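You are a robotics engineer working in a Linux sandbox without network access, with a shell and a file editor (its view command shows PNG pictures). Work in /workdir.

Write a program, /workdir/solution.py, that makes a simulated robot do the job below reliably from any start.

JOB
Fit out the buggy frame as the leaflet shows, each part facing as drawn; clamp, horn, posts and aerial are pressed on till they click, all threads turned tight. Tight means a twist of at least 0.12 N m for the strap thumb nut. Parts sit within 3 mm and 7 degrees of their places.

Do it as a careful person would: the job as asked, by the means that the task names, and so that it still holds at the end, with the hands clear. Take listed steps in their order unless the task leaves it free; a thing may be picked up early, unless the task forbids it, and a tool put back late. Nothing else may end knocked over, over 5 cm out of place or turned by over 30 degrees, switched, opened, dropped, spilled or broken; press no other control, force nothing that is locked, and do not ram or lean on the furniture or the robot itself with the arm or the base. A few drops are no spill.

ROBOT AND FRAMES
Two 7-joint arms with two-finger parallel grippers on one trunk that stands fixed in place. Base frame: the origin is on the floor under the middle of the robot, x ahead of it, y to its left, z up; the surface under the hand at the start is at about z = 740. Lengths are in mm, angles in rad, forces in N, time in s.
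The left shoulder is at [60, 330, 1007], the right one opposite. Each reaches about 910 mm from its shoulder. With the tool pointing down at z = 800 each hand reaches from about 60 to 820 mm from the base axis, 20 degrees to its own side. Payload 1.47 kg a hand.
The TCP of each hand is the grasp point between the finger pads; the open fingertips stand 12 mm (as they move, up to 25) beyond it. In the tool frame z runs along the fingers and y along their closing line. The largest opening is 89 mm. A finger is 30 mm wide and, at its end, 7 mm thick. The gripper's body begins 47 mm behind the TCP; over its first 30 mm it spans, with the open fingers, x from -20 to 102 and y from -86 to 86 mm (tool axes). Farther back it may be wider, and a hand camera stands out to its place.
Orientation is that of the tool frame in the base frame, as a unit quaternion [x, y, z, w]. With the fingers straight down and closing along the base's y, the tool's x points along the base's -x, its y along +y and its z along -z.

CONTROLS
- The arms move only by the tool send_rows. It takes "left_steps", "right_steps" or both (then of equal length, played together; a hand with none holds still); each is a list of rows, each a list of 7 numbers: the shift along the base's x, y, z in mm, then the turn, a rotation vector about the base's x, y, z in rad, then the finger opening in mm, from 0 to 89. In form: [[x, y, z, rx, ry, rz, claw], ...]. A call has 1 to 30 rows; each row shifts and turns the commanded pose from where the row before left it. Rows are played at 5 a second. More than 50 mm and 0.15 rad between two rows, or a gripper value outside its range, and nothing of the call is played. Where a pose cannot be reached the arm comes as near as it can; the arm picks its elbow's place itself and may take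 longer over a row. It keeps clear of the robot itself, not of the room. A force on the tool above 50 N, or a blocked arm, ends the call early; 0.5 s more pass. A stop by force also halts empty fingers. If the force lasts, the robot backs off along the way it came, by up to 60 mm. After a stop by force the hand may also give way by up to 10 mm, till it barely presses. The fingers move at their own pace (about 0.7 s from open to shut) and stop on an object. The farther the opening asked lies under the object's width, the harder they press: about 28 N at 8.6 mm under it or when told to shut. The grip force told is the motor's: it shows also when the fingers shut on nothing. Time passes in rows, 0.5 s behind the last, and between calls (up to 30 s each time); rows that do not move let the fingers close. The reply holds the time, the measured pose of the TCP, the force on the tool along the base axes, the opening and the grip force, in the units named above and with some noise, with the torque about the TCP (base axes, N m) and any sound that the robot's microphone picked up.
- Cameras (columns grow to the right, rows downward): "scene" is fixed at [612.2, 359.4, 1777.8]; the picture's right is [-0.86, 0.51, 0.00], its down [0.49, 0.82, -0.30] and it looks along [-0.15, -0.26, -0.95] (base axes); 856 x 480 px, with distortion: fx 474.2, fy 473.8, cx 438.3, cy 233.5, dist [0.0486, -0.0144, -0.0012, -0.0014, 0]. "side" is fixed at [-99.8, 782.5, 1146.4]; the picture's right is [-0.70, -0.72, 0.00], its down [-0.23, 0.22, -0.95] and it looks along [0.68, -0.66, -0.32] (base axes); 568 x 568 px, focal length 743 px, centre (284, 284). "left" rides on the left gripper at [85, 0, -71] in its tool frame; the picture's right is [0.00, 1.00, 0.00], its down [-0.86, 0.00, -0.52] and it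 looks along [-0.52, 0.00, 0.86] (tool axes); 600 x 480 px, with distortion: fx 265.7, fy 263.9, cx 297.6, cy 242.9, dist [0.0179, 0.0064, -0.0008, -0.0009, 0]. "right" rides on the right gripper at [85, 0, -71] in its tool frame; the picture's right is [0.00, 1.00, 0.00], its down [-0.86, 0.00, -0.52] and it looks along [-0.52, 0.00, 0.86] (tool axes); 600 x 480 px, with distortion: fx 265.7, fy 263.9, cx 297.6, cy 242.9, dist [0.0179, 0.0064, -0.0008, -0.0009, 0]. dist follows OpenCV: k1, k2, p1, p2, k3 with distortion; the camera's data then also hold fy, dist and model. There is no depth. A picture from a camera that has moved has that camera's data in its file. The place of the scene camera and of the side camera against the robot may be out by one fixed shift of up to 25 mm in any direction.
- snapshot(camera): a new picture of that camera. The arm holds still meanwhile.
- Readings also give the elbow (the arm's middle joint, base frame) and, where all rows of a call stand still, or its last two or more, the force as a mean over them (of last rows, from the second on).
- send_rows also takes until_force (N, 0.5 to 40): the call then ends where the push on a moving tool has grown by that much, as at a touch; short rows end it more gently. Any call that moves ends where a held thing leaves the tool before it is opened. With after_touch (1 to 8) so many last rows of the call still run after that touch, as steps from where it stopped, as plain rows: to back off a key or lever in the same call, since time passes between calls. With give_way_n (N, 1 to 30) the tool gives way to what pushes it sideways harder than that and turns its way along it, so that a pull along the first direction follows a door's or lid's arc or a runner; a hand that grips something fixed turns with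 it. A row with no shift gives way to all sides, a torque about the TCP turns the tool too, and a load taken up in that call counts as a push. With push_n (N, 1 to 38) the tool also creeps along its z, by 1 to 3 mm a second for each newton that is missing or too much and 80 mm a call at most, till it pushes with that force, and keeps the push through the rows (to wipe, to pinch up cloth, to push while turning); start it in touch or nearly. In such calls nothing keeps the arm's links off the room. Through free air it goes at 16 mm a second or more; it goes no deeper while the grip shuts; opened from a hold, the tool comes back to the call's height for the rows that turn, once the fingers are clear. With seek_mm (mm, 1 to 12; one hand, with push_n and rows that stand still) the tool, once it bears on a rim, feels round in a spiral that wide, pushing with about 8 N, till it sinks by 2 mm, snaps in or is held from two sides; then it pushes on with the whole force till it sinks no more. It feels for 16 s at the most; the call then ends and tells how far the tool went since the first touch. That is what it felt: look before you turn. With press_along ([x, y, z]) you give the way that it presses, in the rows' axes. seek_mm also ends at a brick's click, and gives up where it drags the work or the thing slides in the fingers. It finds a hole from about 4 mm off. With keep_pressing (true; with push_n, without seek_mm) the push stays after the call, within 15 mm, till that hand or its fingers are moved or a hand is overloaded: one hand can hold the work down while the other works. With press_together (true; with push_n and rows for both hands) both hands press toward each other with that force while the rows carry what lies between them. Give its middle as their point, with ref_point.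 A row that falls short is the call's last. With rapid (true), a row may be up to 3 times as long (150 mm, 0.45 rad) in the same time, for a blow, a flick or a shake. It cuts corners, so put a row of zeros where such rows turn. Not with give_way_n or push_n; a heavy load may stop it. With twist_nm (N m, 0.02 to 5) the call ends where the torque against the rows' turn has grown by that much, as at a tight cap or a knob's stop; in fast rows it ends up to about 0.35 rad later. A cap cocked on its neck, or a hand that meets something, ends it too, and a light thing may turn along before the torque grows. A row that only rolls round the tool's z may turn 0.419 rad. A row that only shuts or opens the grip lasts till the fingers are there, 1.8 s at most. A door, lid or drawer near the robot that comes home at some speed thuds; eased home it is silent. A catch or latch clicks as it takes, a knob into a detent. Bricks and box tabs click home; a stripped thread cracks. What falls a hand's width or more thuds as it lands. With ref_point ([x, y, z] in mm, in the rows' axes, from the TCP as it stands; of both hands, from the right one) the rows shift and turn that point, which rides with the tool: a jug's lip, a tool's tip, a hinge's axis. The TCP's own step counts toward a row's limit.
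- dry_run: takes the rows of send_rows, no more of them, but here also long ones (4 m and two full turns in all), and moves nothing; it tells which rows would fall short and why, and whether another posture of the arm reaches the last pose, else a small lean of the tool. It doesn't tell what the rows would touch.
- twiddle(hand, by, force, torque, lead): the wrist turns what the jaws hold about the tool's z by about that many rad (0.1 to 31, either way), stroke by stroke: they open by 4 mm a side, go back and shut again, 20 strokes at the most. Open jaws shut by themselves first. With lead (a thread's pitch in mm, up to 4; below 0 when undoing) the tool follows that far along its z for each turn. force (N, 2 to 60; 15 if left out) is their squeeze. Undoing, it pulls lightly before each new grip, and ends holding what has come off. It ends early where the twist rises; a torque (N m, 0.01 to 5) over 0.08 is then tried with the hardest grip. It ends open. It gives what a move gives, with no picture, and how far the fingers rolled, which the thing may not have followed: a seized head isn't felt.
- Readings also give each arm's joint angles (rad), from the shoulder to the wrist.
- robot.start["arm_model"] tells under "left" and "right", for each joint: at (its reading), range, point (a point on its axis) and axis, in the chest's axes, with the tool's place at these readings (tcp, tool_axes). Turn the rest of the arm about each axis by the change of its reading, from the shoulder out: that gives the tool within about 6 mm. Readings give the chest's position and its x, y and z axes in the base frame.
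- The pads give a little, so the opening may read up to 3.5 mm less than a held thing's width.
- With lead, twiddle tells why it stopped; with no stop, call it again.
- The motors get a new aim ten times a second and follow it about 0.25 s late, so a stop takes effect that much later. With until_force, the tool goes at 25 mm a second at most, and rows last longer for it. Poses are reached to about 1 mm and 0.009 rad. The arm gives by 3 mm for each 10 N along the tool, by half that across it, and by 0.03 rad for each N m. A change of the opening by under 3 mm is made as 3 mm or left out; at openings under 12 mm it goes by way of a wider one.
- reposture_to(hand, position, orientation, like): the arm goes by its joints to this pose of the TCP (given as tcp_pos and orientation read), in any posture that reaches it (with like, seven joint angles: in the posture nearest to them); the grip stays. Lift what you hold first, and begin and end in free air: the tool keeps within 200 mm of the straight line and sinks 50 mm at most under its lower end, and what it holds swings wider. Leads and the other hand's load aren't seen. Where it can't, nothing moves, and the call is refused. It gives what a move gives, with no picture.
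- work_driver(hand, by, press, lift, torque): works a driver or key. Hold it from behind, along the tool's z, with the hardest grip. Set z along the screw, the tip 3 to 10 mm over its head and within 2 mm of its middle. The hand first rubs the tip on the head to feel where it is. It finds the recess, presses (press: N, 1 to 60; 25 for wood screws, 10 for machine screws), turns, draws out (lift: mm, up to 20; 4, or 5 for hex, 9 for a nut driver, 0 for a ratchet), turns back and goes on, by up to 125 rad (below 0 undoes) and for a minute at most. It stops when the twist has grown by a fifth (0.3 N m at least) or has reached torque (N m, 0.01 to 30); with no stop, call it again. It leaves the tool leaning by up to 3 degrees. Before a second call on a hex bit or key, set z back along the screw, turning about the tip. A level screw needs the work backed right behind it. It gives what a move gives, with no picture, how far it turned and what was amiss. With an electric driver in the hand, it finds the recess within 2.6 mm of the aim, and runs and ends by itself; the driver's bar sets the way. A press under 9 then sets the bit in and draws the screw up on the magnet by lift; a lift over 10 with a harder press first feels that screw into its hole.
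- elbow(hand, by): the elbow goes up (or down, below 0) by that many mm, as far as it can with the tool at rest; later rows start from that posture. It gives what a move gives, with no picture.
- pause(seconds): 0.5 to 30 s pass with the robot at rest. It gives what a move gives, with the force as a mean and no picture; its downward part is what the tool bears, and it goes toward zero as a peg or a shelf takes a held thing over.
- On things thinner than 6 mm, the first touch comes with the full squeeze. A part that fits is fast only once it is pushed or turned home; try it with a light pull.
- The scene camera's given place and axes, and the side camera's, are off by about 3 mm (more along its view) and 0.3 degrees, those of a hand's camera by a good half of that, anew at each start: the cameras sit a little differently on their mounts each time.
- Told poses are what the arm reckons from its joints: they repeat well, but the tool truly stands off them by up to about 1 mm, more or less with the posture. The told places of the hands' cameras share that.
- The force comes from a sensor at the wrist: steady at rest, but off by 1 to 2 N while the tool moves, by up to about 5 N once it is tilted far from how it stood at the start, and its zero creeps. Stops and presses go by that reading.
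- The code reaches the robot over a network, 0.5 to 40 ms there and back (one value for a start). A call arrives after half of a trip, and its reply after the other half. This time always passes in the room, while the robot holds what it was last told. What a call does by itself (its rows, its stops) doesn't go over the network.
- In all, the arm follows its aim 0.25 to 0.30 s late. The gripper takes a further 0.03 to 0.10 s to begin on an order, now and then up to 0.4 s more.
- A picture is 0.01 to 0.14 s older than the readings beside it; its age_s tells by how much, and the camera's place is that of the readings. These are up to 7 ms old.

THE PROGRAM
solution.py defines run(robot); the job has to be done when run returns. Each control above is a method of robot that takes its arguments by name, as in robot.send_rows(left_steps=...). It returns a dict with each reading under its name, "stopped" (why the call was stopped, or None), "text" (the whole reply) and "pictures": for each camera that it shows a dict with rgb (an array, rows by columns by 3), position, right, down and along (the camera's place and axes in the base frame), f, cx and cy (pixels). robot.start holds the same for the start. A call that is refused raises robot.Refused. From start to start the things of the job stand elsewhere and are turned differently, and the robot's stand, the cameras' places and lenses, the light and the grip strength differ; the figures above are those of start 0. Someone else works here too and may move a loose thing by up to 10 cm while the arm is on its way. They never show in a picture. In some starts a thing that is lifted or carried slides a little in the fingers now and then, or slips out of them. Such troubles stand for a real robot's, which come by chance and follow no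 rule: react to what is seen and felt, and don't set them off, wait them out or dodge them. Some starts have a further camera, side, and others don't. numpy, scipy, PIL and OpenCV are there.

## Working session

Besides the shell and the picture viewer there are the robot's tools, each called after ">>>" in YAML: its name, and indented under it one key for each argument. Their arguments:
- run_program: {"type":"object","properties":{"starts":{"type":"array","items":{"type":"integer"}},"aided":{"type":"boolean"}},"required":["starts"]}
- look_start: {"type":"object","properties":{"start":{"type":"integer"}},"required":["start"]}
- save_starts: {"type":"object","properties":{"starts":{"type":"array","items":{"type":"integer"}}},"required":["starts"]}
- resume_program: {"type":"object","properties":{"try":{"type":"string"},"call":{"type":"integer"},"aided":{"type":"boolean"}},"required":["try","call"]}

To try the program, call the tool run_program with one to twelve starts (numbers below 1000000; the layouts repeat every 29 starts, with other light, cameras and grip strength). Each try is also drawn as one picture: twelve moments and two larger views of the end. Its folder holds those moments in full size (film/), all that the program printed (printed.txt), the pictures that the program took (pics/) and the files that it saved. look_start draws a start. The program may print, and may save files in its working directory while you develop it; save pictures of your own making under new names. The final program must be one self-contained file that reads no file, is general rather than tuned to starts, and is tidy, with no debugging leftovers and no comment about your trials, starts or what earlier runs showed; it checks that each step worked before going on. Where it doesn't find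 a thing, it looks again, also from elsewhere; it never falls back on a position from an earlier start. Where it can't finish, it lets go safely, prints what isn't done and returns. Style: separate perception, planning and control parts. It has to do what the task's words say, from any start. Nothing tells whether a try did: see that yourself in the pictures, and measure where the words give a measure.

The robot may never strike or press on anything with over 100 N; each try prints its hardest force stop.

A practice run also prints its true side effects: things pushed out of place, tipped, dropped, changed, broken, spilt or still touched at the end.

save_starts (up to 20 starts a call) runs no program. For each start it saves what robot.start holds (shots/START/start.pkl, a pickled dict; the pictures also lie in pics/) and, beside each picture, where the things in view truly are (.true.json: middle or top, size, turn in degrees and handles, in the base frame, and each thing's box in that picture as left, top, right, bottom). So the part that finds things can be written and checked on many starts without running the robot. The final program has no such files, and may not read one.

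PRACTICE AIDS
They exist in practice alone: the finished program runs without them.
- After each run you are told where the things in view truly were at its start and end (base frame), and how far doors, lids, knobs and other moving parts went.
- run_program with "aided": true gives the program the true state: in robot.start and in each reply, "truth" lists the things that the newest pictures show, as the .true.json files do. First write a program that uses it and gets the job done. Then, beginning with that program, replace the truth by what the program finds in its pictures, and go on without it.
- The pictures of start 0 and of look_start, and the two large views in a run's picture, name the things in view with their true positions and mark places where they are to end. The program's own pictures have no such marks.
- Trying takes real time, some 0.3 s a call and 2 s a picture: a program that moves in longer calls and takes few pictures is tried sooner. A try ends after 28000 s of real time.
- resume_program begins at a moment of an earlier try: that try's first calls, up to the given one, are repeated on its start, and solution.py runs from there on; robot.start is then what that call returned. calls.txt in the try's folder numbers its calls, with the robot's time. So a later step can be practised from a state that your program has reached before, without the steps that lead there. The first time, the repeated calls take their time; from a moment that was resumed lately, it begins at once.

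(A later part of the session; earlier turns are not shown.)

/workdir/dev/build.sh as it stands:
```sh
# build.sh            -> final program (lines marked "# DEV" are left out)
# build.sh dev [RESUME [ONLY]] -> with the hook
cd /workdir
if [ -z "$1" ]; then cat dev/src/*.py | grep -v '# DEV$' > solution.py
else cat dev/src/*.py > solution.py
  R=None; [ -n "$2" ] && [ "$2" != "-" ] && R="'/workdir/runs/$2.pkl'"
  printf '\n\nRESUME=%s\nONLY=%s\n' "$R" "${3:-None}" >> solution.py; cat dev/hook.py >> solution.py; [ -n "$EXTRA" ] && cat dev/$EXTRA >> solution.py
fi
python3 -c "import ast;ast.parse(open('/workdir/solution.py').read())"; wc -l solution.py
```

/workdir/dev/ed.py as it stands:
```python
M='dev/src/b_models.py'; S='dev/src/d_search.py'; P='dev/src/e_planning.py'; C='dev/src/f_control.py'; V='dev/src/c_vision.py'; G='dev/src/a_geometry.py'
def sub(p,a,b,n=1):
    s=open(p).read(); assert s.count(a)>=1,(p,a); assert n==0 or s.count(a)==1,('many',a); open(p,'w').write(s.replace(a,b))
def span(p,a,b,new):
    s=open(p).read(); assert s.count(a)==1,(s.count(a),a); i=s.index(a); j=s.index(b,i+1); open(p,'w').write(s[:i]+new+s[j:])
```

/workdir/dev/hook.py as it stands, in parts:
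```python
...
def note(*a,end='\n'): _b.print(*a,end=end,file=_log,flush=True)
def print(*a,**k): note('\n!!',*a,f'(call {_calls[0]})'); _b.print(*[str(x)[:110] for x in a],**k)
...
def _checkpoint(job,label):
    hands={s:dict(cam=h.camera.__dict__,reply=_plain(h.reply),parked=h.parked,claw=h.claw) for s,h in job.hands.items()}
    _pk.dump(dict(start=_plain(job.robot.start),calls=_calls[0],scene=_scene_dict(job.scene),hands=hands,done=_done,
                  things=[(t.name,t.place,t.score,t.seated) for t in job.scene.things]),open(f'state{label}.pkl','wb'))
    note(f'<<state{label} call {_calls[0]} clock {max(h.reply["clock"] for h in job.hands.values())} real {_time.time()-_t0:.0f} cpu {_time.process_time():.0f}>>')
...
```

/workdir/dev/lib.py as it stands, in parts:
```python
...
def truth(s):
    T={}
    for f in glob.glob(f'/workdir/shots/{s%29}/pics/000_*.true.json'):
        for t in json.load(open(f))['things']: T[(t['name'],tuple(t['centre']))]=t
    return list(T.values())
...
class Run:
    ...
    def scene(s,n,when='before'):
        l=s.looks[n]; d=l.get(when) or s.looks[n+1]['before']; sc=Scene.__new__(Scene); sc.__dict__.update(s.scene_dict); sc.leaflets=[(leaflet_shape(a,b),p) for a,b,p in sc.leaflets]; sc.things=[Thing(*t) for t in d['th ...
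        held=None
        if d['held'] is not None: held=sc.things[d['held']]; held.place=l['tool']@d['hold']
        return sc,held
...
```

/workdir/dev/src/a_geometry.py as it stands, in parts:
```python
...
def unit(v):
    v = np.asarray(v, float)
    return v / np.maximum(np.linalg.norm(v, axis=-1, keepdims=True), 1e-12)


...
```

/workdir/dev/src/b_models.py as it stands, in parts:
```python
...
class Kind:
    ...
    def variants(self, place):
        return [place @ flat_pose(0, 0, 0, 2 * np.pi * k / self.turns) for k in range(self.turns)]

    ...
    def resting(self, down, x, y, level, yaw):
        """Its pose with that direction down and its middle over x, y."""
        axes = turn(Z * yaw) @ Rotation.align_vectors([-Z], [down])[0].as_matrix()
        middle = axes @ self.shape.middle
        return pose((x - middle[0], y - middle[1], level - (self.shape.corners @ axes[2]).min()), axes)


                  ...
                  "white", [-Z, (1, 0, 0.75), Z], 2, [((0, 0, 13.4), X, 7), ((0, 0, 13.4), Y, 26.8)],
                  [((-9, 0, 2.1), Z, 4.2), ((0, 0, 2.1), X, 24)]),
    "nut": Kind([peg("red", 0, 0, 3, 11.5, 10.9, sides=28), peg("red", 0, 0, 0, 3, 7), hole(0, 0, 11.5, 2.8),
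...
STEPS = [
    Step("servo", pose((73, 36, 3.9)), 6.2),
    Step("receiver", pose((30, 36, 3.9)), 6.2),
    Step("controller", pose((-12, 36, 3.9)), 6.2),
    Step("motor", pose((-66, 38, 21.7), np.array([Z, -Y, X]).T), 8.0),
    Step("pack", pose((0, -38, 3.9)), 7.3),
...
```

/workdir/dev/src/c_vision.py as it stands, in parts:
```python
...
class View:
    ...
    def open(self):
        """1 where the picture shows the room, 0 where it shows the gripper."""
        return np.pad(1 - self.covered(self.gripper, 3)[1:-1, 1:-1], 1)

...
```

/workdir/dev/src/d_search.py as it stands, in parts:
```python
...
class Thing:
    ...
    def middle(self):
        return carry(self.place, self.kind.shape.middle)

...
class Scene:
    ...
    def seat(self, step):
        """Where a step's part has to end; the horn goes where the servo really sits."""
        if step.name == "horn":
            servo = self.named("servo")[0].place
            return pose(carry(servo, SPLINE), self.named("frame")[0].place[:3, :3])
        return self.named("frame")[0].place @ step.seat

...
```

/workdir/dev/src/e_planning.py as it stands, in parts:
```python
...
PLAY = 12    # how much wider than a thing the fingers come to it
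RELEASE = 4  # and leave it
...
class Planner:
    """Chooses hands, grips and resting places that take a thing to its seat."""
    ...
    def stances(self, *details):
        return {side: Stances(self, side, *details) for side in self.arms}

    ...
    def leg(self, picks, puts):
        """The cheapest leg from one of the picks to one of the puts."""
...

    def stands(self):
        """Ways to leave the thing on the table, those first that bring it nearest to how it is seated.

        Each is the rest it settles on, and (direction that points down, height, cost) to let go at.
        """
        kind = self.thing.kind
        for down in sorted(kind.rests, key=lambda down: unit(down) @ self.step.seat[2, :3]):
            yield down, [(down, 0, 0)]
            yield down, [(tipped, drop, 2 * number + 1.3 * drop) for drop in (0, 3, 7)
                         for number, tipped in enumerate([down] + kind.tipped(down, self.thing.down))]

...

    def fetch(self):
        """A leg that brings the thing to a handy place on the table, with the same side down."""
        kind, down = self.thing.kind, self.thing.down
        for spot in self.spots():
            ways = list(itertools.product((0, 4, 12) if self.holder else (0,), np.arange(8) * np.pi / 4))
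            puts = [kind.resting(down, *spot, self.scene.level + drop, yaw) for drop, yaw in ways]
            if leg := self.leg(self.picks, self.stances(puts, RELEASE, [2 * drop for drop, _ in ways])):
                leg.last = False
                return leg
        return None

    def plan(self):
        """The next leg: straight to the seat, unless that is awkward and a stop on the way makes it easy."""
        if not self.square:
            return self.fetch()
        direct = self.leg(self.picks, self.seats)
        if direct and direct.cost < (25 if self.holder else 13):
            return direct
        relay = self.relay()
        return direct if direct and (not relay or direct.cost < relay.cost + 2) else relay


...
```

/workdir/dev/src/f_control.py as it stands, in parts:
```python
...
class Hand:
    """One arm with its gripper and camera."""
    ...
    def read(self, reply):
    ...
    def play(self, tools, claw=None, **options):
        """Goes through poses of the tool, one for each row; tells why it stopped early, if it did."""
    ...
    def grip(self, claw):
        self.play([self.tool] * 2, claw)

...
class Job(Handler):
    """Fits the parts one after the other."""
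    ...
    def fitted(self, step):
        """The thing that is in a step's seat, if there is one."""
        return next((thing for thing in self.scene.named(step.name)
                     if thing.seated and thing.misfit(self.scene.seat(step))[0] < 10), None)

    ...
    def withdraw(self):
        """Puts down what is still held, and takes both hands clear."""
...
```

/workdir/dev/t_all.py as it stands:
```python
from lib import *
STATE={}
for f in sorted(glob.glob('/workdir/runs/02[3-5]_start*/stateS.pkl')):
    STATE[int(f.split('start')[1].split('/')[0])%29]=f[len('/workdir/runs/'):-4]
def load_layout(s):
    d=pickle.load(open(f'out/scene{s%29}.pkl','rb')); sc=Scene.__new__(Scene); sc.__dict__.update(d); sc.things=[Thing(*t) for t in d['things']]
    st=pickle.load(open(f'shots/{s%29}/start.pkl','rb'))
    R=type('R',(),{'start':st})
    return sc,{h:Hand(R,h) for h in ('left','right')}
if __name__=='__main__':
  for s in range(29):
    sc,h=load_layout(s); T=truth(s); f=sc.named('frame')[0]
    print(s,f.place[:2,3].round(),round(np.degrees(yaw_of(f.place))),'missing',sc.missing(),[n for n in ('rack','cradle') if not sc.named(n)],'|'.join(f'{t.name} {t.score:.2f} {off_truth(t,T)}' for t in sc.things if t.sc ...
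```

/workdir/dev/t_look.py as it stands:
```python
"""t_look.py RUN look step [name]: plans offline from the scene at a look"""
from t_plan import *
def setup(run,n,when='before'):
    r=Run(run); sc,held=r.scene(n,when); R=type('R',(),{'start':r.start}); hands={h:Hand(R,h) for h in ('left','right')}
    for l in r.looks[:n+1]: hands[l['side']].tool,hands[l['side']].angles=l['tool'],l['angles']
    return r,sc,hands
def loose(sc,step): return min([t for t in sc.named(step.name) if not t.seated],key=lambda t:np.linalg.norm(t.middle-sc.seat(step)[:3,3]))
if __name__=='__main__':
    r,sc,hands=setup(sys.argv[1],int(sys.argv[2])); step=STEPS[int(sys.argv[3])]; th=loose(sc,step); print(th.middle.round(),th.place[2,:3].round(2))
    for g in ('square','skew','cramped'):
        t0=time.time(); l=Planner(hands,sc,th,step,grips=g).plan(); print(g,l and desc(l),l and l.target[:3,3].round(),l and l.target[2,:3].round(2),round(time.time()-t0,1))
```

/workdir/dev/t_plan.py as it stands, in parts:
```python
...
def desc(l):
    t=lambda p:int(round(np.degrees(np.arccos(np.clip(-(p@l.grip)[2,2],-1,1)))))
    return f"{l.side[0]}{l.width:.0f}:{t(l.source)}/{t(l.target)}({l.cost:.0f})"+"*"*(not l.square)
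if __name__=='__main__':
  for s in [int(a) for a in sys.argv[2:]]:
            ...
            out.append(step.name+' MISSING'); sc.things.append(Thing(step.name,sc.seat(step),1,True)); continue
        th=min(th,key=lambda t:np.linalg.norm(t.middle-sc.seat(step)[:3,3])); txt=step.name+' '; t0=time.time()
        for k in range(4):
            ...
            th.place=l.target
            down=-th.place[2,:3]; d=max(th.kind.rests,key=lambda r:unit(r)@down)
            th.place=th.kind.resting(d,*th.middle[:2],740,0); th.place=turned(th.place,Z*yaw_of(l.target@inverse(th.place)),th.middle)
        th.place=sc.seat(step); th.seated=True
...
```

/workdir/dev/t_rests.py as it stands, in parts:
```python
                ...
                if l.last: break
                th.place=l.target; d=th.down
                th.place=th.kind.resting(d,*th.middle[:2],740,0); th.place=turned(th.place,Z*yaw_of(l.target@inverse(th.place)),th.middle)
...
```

```bash
cd /workdir; export OMP_NUM_THREADS=1 OPENBLAS_NUM_THREADS=1; sed -i 's/\[((-9, 0, 2.1), Z, 4.2)/[((-9, 32, 2.1), Z, 4.2)/' dev/src/b_models.py; timeout 100 python3 dev/t_rests.py 0 1 brace; (timeout 450 python3 dev/t_plan.py x $(seq 0 14) > /tmp/r0.txt 2>&1 &  timeout 450 python3 dev/t_plan.py x $(seq 15 28) > /tmp/r1.txt 2>&1; wait); cat /tmp/r0.txt /tmp/r1.txt | cut -c1-260
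```

```text
brace [1.0.0.8]l4:37/44(26)r7:0/0(2) 1s | [0.0.1.]r24:0/30(inf)r4:37/44(27)r7:0/0(2) 4s
0 7 horn l32:0/67(12)l14:0/0(2) | clamp l60:20/70(8)l60:0/0(0) | nut r22:10/10(6)l22:0/0(1)
1 5 horn l32:0/67(11)r14:0/0(1) | clamp r60:30/60(9)l60:0/0(0) | nut r22:10/10(5)l22:0/0(1)
2 4 motor l36:25/20(7) | horn r32:0/67(11)r14:0/0(1) | clamp l60:60/30(13)
3 7 horn r14:41/55(34)l14:24/0(3) | clamp l60:20/70(8)l60:0/0(0) | nut l22:0/0(4)l22:0/0(1) | nut r22:10/10(5)l22:0/0(1)
4 5 horn r32:0/67(13)r14:0/0(1) | clamp l60:20/70(8)l60:0/0(-0) | nut r22:10/10(5)r22:0/0(1)
5 9 horn r32:40/40(24)l32:0/67(11)r14:0/0(2) 5s | clamp l60:50/40(7)l60:0/0(0)
6 4 motor MISSING | horn r32:0/67(12)r14:0/0(2) | clamp l60:20/70(8)l60:0/0(0)
7 16 horn r16:41/41(17)*l32:0/67(13)l14:10/10(3) 13s | clamp l60:60/30(12) | tall stay r5:10/10(1)l5:0/0(0)
8 9 receiver l36:30/30(6)*r30:0/0(1) | horn r32:0/67(12)r14:0/0(1) | clamp l60:0/0(18)l60:50/40(8)r60:0/0(0)
9 6 horn r14:1/63(31)r14:24/0(3) | clamp l60:60/30(13)
10 5 horn l32:40/27(17)r14:0/0(2) | clamp l60:20/70(8)l60:0/0(0) | buffer l41:10/10(10)
11 5 horn r32:0/67(11)r14:0/0(1) | clamp l60:10/10(20)l60:50/40(8)r60:0/0(0) | buffer r41:10/10(8)
12 5 horn l32:0/67(29)r14:0/0(1) | clamp r60:10/10(19)r60:50/40(7)l60:0/0(-0) | nut r22:30/30(7)l22:0/0(1)
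13 5 horn l32:50/17(12)r14:0/0(2) | clamp l60:20/70(8)l60:0/0(0)
14 5 horn r32:0/67(11)l14:0/0(1) | clamp l60:20/70(7)l60:0/0(-0) | nut l22:0/0(9) | nut r22:10/10(5)r22:0/0(1)
15 20 horn r33:15/15(16)*l32:0/67(11)r14:0/0(2) 15s | clamp r60:30/60(13)l60:0/0(0)
16 8 horn l32:30/37(22)r14:0/0(1) | clamp l66:25/25(7)*l60:50/40(7)r60:0/0(-0)
17 4 horn r32:50/17(16)r14:0/0(2) | clamp l60:60/30(12)
18 5 motor l36:25/20(8) | horn r14:0/0(8) | clamp l60:0/0(17)l60:50/40(8)l60:0/0(0) | nut r22:10/10(5)r22:0/0(1)
19 6 horn r32:0/67(29)r14:0/0(1) | clamp l60:40/50(7)l60:0/0(-0) | nut r22:0/0(4)l22:0/0(1)
20 5 horn r32:0/67(11)l14:0/0(2) | clamp l60:20/70(7)l60:0/0(-0)
21 6 horn r14:41/55(30)r14:24/0(3) | clamp l60:60/30(12) | nut r22:10/10(6)l22:0/0(1)
22 6 servo r40:20/20(4)r20:0/0(-0) | horn r32:60/7(12)r14:0/0(1) | clamp l60:60/30(12) | nut r22:0/0(4)l22:0/0(1)
23 9 horn r14:9/9(22)r32:0/67(11)r14:0/0(1) 6s | clamp l60:60/30(12)
24 8 motor l36:20/20(6)l36:0/0(2) | horn r32:0/67(12)r14:0/0(3) | clamp l60:60/30(13) | buffer l41:0/0(2)r41:0/0(2) | nut r22:35/35(9)*l22:0/0(1)
25 5 horn r32:0/67(11)r14:0/0(1) | clamp r60:30/60(10)r60:0/0(0) | nut l22:0/0(8) | nut r22:20/20(5)r22:0/0(1)
26 4 horn l32:0/67(18)r14:0/0(1) | clamp l60:30/60(7)l60:0/0(-0)
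27 4 horn l32:30/37(28)r14:0/0(1) | clamp r60:60/30(12) | brace l27:20/20(8)
28 5 servo MISSING | horn r32:0/67(15)l14:0/0(1) | clamp r60:30/60(7)l60:0/0(-0)
```

```bash
cd /workdir; export OMP_NUM_THREADS=1 OPENBLAS_NUM_THREADS=1; python3 - <<'E'
exec(open('dev/ed.py').read())
span(P,"    def stands(self):","    def fetch(self):",'''    def stop(self, down, stands, spot):
        """The best leg to a rest at a spot; its cost includes the leg from there to the seat.

        A stand is how the thing is let go: the direction that points down, the height, and a cost.
        """
        kind, level, yaws, dead_end = self.thing.kind, self.scene.level, np.arange(12) * np.pi / 6, None
        puts = self.stances([kind.resting(tipped, *spot, level + drop, yaw)
                             for yaw in yaws for tipped, drop, _ in stands],
                            RELEASE, [cost for _ in yaws for _, _, cost in stands])
        while leg := self.leg(self.picks, puts):
            leg.last = False
            if self.holder:
                return leg
            number = np.abs(puts[leg.side].places - leg.target).sum((1, 2)).argmin() // len(stands)
            rested = kind.resting(down, *spot, level, yaws[number])
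            onward = self.leg(self.stances(kind.variants(rested), PLAY), self.seats)
            leg.cost += onward.cost if onward else 100
            if onward or unit(down) @ self.step.seat[2, :3] > -0.5:
                return leg
            dead_end = dead_end or leg
            for put in puts.values():
                put.costs[number * len(stands):(number + 1) * len(stands)] = np.inf
        return dead_end

    def relay(self):
        """A leg that leaves the thing on the table as near as can be to how it is seated."""
        kind, spots = self.thing.kind, list(self.spots())
        for down in sorted(kind.rests, key=lambda down: unit(down) @ self.step.seat[2, :3]):
            loose = [(tipped, drop, 2 * number + 1.3 * drop) for drop in (0, 3, 7)
                     for number, tipped in enumerate([down] + kind.tipped(down, self.thing.down))]
            legs = []
            for spot, stands in itertools.product(spots, (loose[:1], loose)):
                legs += filter(None, [self.stop(down, stands, spot)])
                if legs and legs[-1].cost < 15:
                    break
            if legs:
                return min(legs, key=lambda leg: leg.cost)
        return None

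''')
sub(P,"(25 if self.holder else 13)","(25 if self.holder else 11.5)")
sub('dev/t_plan.py',"""            down=-th.place[2,:3]; d=max(th.kind.rests,key=lambda r:unit(r)@down)
""","""            d=settle(th)
""")
sub('dev/t_plan.py',"if __name__","""def settle(th):
    now=-th.place[2,:3]
    for d in sorted(th.kind.rests,key=lambda d:unit(d)[2]):
        if unit(d)@now>0.995 or any(t@now>0.995 for t in th.kind.tipped(d,now)): return d
    return th.down
if __name__""")
sub('dev/t_plan.py',"txt=step.name+' '; t0","txt=step.name+(str(th.down.round(1)).replace(' ','') if th.fallen else '')+' '; t0")
sub('dev/t_rests.py',"d=th.down","d=settle(th)")
E
(timeout 550 python3 dev/t_plan.py x $(seq 0 14) > /tmp/r0.txt 2>&1 &  timeout 550 python3 dev/t_plan.py x $(seq 15 28) > /tmp/r1.txt 2>&1; wait); cat /tmp/r0.txt /tmp/r1.txt | sed -E 's/ \| nut [lr]22:[0-9]+\/[0-9]+\([4-6]\)[lr]22:0\/0\(1\)//g; s/clamp [lr]60:[0-9]+\/[0-9]+\([6-9]\)[lr]60:0\/0\(-?0\)/c/; s/horn [lr]32:0\/67\(1[1-3]\)[lr]14:0\/0\([1-3]\)/h/' | cut -c1-260
```

```text
0 7 h | c
1 5 h | c
2 5 motor l36:25/20(7) | h | c
3 9 horn r14:41/55(34)l14:24/0(3) 4s | c
4 5 h | c
5 10 horn r32:40/40(110)l32:0/67(11)r14:0/0(2) 7s | c
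6 4 motor MISSING | h | c
7 16 horn r16:41/41(17)*l32:0/67(13)l14:10/10(3) 12s | clamp l60:50/40(8)l60:0/0(1) | tall stay r5:10/10(1)l5:0/0(0)
8 10 receiver l36:30/30(6)*r30:0/0(1) | h | clamp l60:0/0(18)l60:50/40(8)r60:0/0(0)
9 9 horn r14:1/63(31)r14:24/0(3) 5s | c
10 6 horn l32:40/27(17)r14:0/0(2) | c | buffer l41:10/10(10)
11 7 h | clamp l60:10/10(16)l60:50/40(8)r60:0/0(1) | buffer r41:10/10(8)
12 9 horn l32:0/67(20)r14:0/0(1) | clamp r60:10/10(16)l60:20/70(7)r60:0/0(-0) | nut r22:30/30(7)l22:0/0(1)
13 4 horn l32:50/17(12)r14:0/0(2) | c
14 5 h | c | nut l22:0/0(9)
15 20 horn r33:15/15(16)*l32:0/67(11)r14:0/0(2) 15s | clamp r60:30/60(13)l60:0/0(0)
16 10 horn l32:30/37(22)r14:0/0(1) | clamp l66:25/25(7)*l60:50/40(7)r60:0/0(-0)
17 6 horn r32:50/17(16)r14:0/0(2) | c
18 7 motor l36:25/20(8) | horn r14:0/0(8) | clamp l60:0/0(17)l60:50/40(8)l60:0/0(0)
19 7 horn r32:0/67(29)r14:0/0(1) | c
20 5 h | c
21 9 horn r14:41/55(30)r14:24/0(3) 5s | c
22 6 servo r40:20/20(4)r20:0/0(-0) | horn r32:60/7(12)r14:0/0(1) | c
23 11 horn r14:9/9(22)r32:0/67(11)r14:0/0(2) 7s | c
24 8 motor l36:20/20(6)l36:0/0(2) | h | clamp l60:20/70(8)l60:0/0(1) | buffer l41:0/0(2)r41:0/0(2) | nut r22:35/35(9)*l22:0/0(1)
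25 5 h | clamp r60:30/60(10)r60:0/0(0) | nut l22:0/0(8)
26 5 horn l32:0/67(18)r14:0/0(1) | c
27 6 horn l32:30/37(27)r14:0/0(2) | c | brace l27:20/20(8)
28 4 servo MISSING | horn r32:0/67(15)l14:0/0(1) | c
```

```bash
cd /workdir; export OMP_NUM_THREADS=1 OPENBLAS_NUM_THREADS=1; grep -a "== horn" runs/033_start137/log.txt runs/029*/log.txt | cut -c6-110 | head -20; cat > /tmp/a.py <<'E'
import sys; sys.path.insert(0,'/workdir/dev')
from t_look import *
for s in (3,9,21):
    sc,hands=load_layout(s)
    for step in STEPS[:5]:
        th=loose(sc,step); th.place=sc.seat(step); th.seated=True
    step=STEPS[5]; th=loose(sc,step); l=Planner(hands,sc,th,step).plan(); print(s,th.middle.round(),-th.place[2,:3].round(2),desc(l),'to',-l.target[2,:3].round(2),l.target[:3,3].round(),'line',l.grip[:3,1].round(2),[ (t['centre'],t['tilt']) for t in truth(s) if t['name']=='servo horn'][0])
E
python3 /tmp/a.py
```

```text
033_start137/log.txt:== horn: right w13.8 last False square True cost 20.4 t=289.4 [1, 1] grip 13.2 False
033_start137/log.txt:== horn: right w31.8 last False square True cost 12.2 t=324.6 [60, 8] grip 32.0 Fals
033_start137/log.txt:== horn: right w13.9 last True square True cost 3.1 t=354.4 [24, 0] grip 14.4 False
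029_start116/log.txt:== horn: left w31.6 last False square True cost 11.7 t=245.9 [0, 67] grip 31.9 False
029_start116/log.txt:== horn: left w13.6 last True square True cost 5.0 t=282.7 [25, 0] grip 14.1 False
029_start118/log.txt:== horn: right w31.6 last False square True cost 11.1 t=297.5 [0, 67] grip 32.0 Fals
029_start118/log.txt:== horn: right w13.6 last True square True cost 1.3 t=329.7 [0, 0] grip 14.0 False
029_start118/log.txt:== horn: right w13.6 last True square True cost 1.1 t=360.2 [0, 0] grip 14.0 False
029_start118/log.txt:== horn: right w13.6 last True square True cost 1.2 t=397.0 [0, 0] grip 14.0 False
029_start118/log.txt:== horn: right w13.6 last True square True cost 1.5 t=433.4 [0, 0] grip 14.4 False
029_start119/log.txt:== horn: right w31.6 last False square True cost 16.8 t=238.9 [0, 0] grip 32.0 False
029_start119/log.txt:== horn: left w31.6 last True square True cost 13.7 t=278.4 [60, 30] grip 32.0 False
029_start120/log.txt:== horn: right w31.6 last False square True cost 13.8 t=267.6 [0, 67] grip 32.0 Fals
029_start120/log.txt:== horn: right w31.6 last False square True cost 11.9 t=306.8 [0, 67] grip 32.0 Fals
029_start120/log.txt:== horn: left w13.6 last True square True cost 4.9 t=350.8 [25, 0] grip 13.9 False
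029_start121/log.txt:== horn: right w31.6 last False square True cost 20.0 t=286.9 [0, 0] grip 32.0 True
029_start121/log.txt:== horn: right w31.6 last True square True cost 11.8 t=320.9 [60, 30] grip 32.0 Fals
029_start122/log.txt:== horn: left w31.6 last False square True cost 13.3 t=276.8 [0, 67] grip 32.0 False
029_start122/log.txt:== horn: left w31.6 last False square True cost 12.4 t=311.9 [0, 67] grip 32.0 False
029_start122/log.txt:== horn: left w31.6 last False square True cost 12.4 t=341.3 [0, 67] grip 32.0 False
3 [ 682. -209.  745.] [-0.99 -0.15  0.  ] r14:41/55(34) to [-0.39 -0.42 -0.82] [407. -86. 752.] line [-0. -0. -1.] ([683.0, -209.0, 746.0], 90)
9 [ 500. -369.  745.] [-0.99 -0.15  0.  ] r14:1/63(31) to [-0.39 -0.42 -0.82] [ 377. -158.  752.] line [-0. -0. -1.] ([501.0, -369.0, 746.0], 90)
21 [ 610. -240.  745.] [-0.99 -0.15 -0.  ] r14:41/55(30) to [-0.39 -0.42 -0.82] [ 423. -212.  752.] line [0. 0. 1.] ([610.0, -240.0, 749.0], 89)
```

```bash
cd /workdir; export OMP_NUM_THREADS=1 OPENBLAS_NUM_THREADS=1; python3 - <<'E'
exec(open('dev/ed.py').read())
span(P,"    def relay(self):","    def fetch(self):",'''    def relay(self):
        """A leg that leaves the thing on the table as near as can be to how it is seated."""
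        kind, spots, best = self.thing.kind, list(self.spots()), None
        for down in sorted(kind.rests, key=lambda down: unit(down) @ self.step.seat[2, :3]):
            loose = [(tipped, drop, 2 * number + 1.3 * drop) for drop in (0, 3, 7)
                     for number, tipped in enumerate([down] + kind.tipped(down, self.thing.down))]
            for spot, stands in itertools.product(spots, (loose[:1], loose)):
                best = min(filter(None, [best, self.stop(down, stands, spot)]), key=lambda leg: leg.cost, default=None)
                if best and best.cost < 15:
                    break
            if best and not 29.5 < best.cost < 100:
                break
        return best

''')
E
timeout 300 python3 dev/t_plan.py x 3 9 21 | cut -c1-110
cat > dev/x_drop.py <<'E'

_follow=Hand.follow; _dropped=set(); _cur=[None]; _rng=np.random.default_rng(int(_time.time()*1e3)%100000); _failed=set()
def _f2(self,tools,claw=None):
    if self.thing and len(tools)>9 and _cur[0] in DROP and _cur[0] not in _dropped:
        _dropped.add(_cur[0]); k=int(_rng.integers(2,len(tools)-2)); th=self.thing
        self.play(tools[:k]); self.thing=None
        self.play(tools[k:k+1]*3,89); th.place=self.tool@self.hold; note('\nDROPPED',th.name,th.middle.round()); self.play(tools[k:k+1]*2,0); self.thing=th; self.play([self.tool])
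    _follow(self,tools,claw)
Hand.follow=_f2
DROP=set(_rng.choice([0,1,2,3,4,5,6,7,8,9,10,11,14,15,16],6,replace=False))|{int(_rng.choice([12,13]))}
_NEED={5:0,6:3,8:4,9:7,10:8,11:8,14:9,15:9}
_hf=Job.fit
def _hf2(self,step):
    i=_cur[0]=[k for k,s in enumerate(STEPS) if s is step][0]
    if _NEED.get(i) in _failed: _failed.add(i); return
    try: _hf(self,step)
    except Mishap as m:
        print('FAILED',m); _failed.add(i); self.withdraw(); _checkpoint(self,i)
Job.fit=_hf2
_rc=Job.recheck
Job.recheck=lambda self,step: self.fitted(step) and _rc(self,step)
E
EXTRA=x_drop.py bash dev/build.sh dev
```

```text
3 12 horn r32:0/0(19)l32:0/67(11)l14:0/0(1) 8s | clamp l60:20/70(8)l60:0/0(0) | nut l22:0/0(4)l22:0/0(1) | nut
9 14 horn r14:1/63(31)r14:24/0(3) 10s | clamp l60:20/70(7)l60:0/0(-0)
21 13 horn r14:41/55(30)r14:24/0(3) 9s | clamp l60:20/70(8)l60:0/0(0) | nut r22:10/10(6)l22:0/0(1)
2480 solution.py
```

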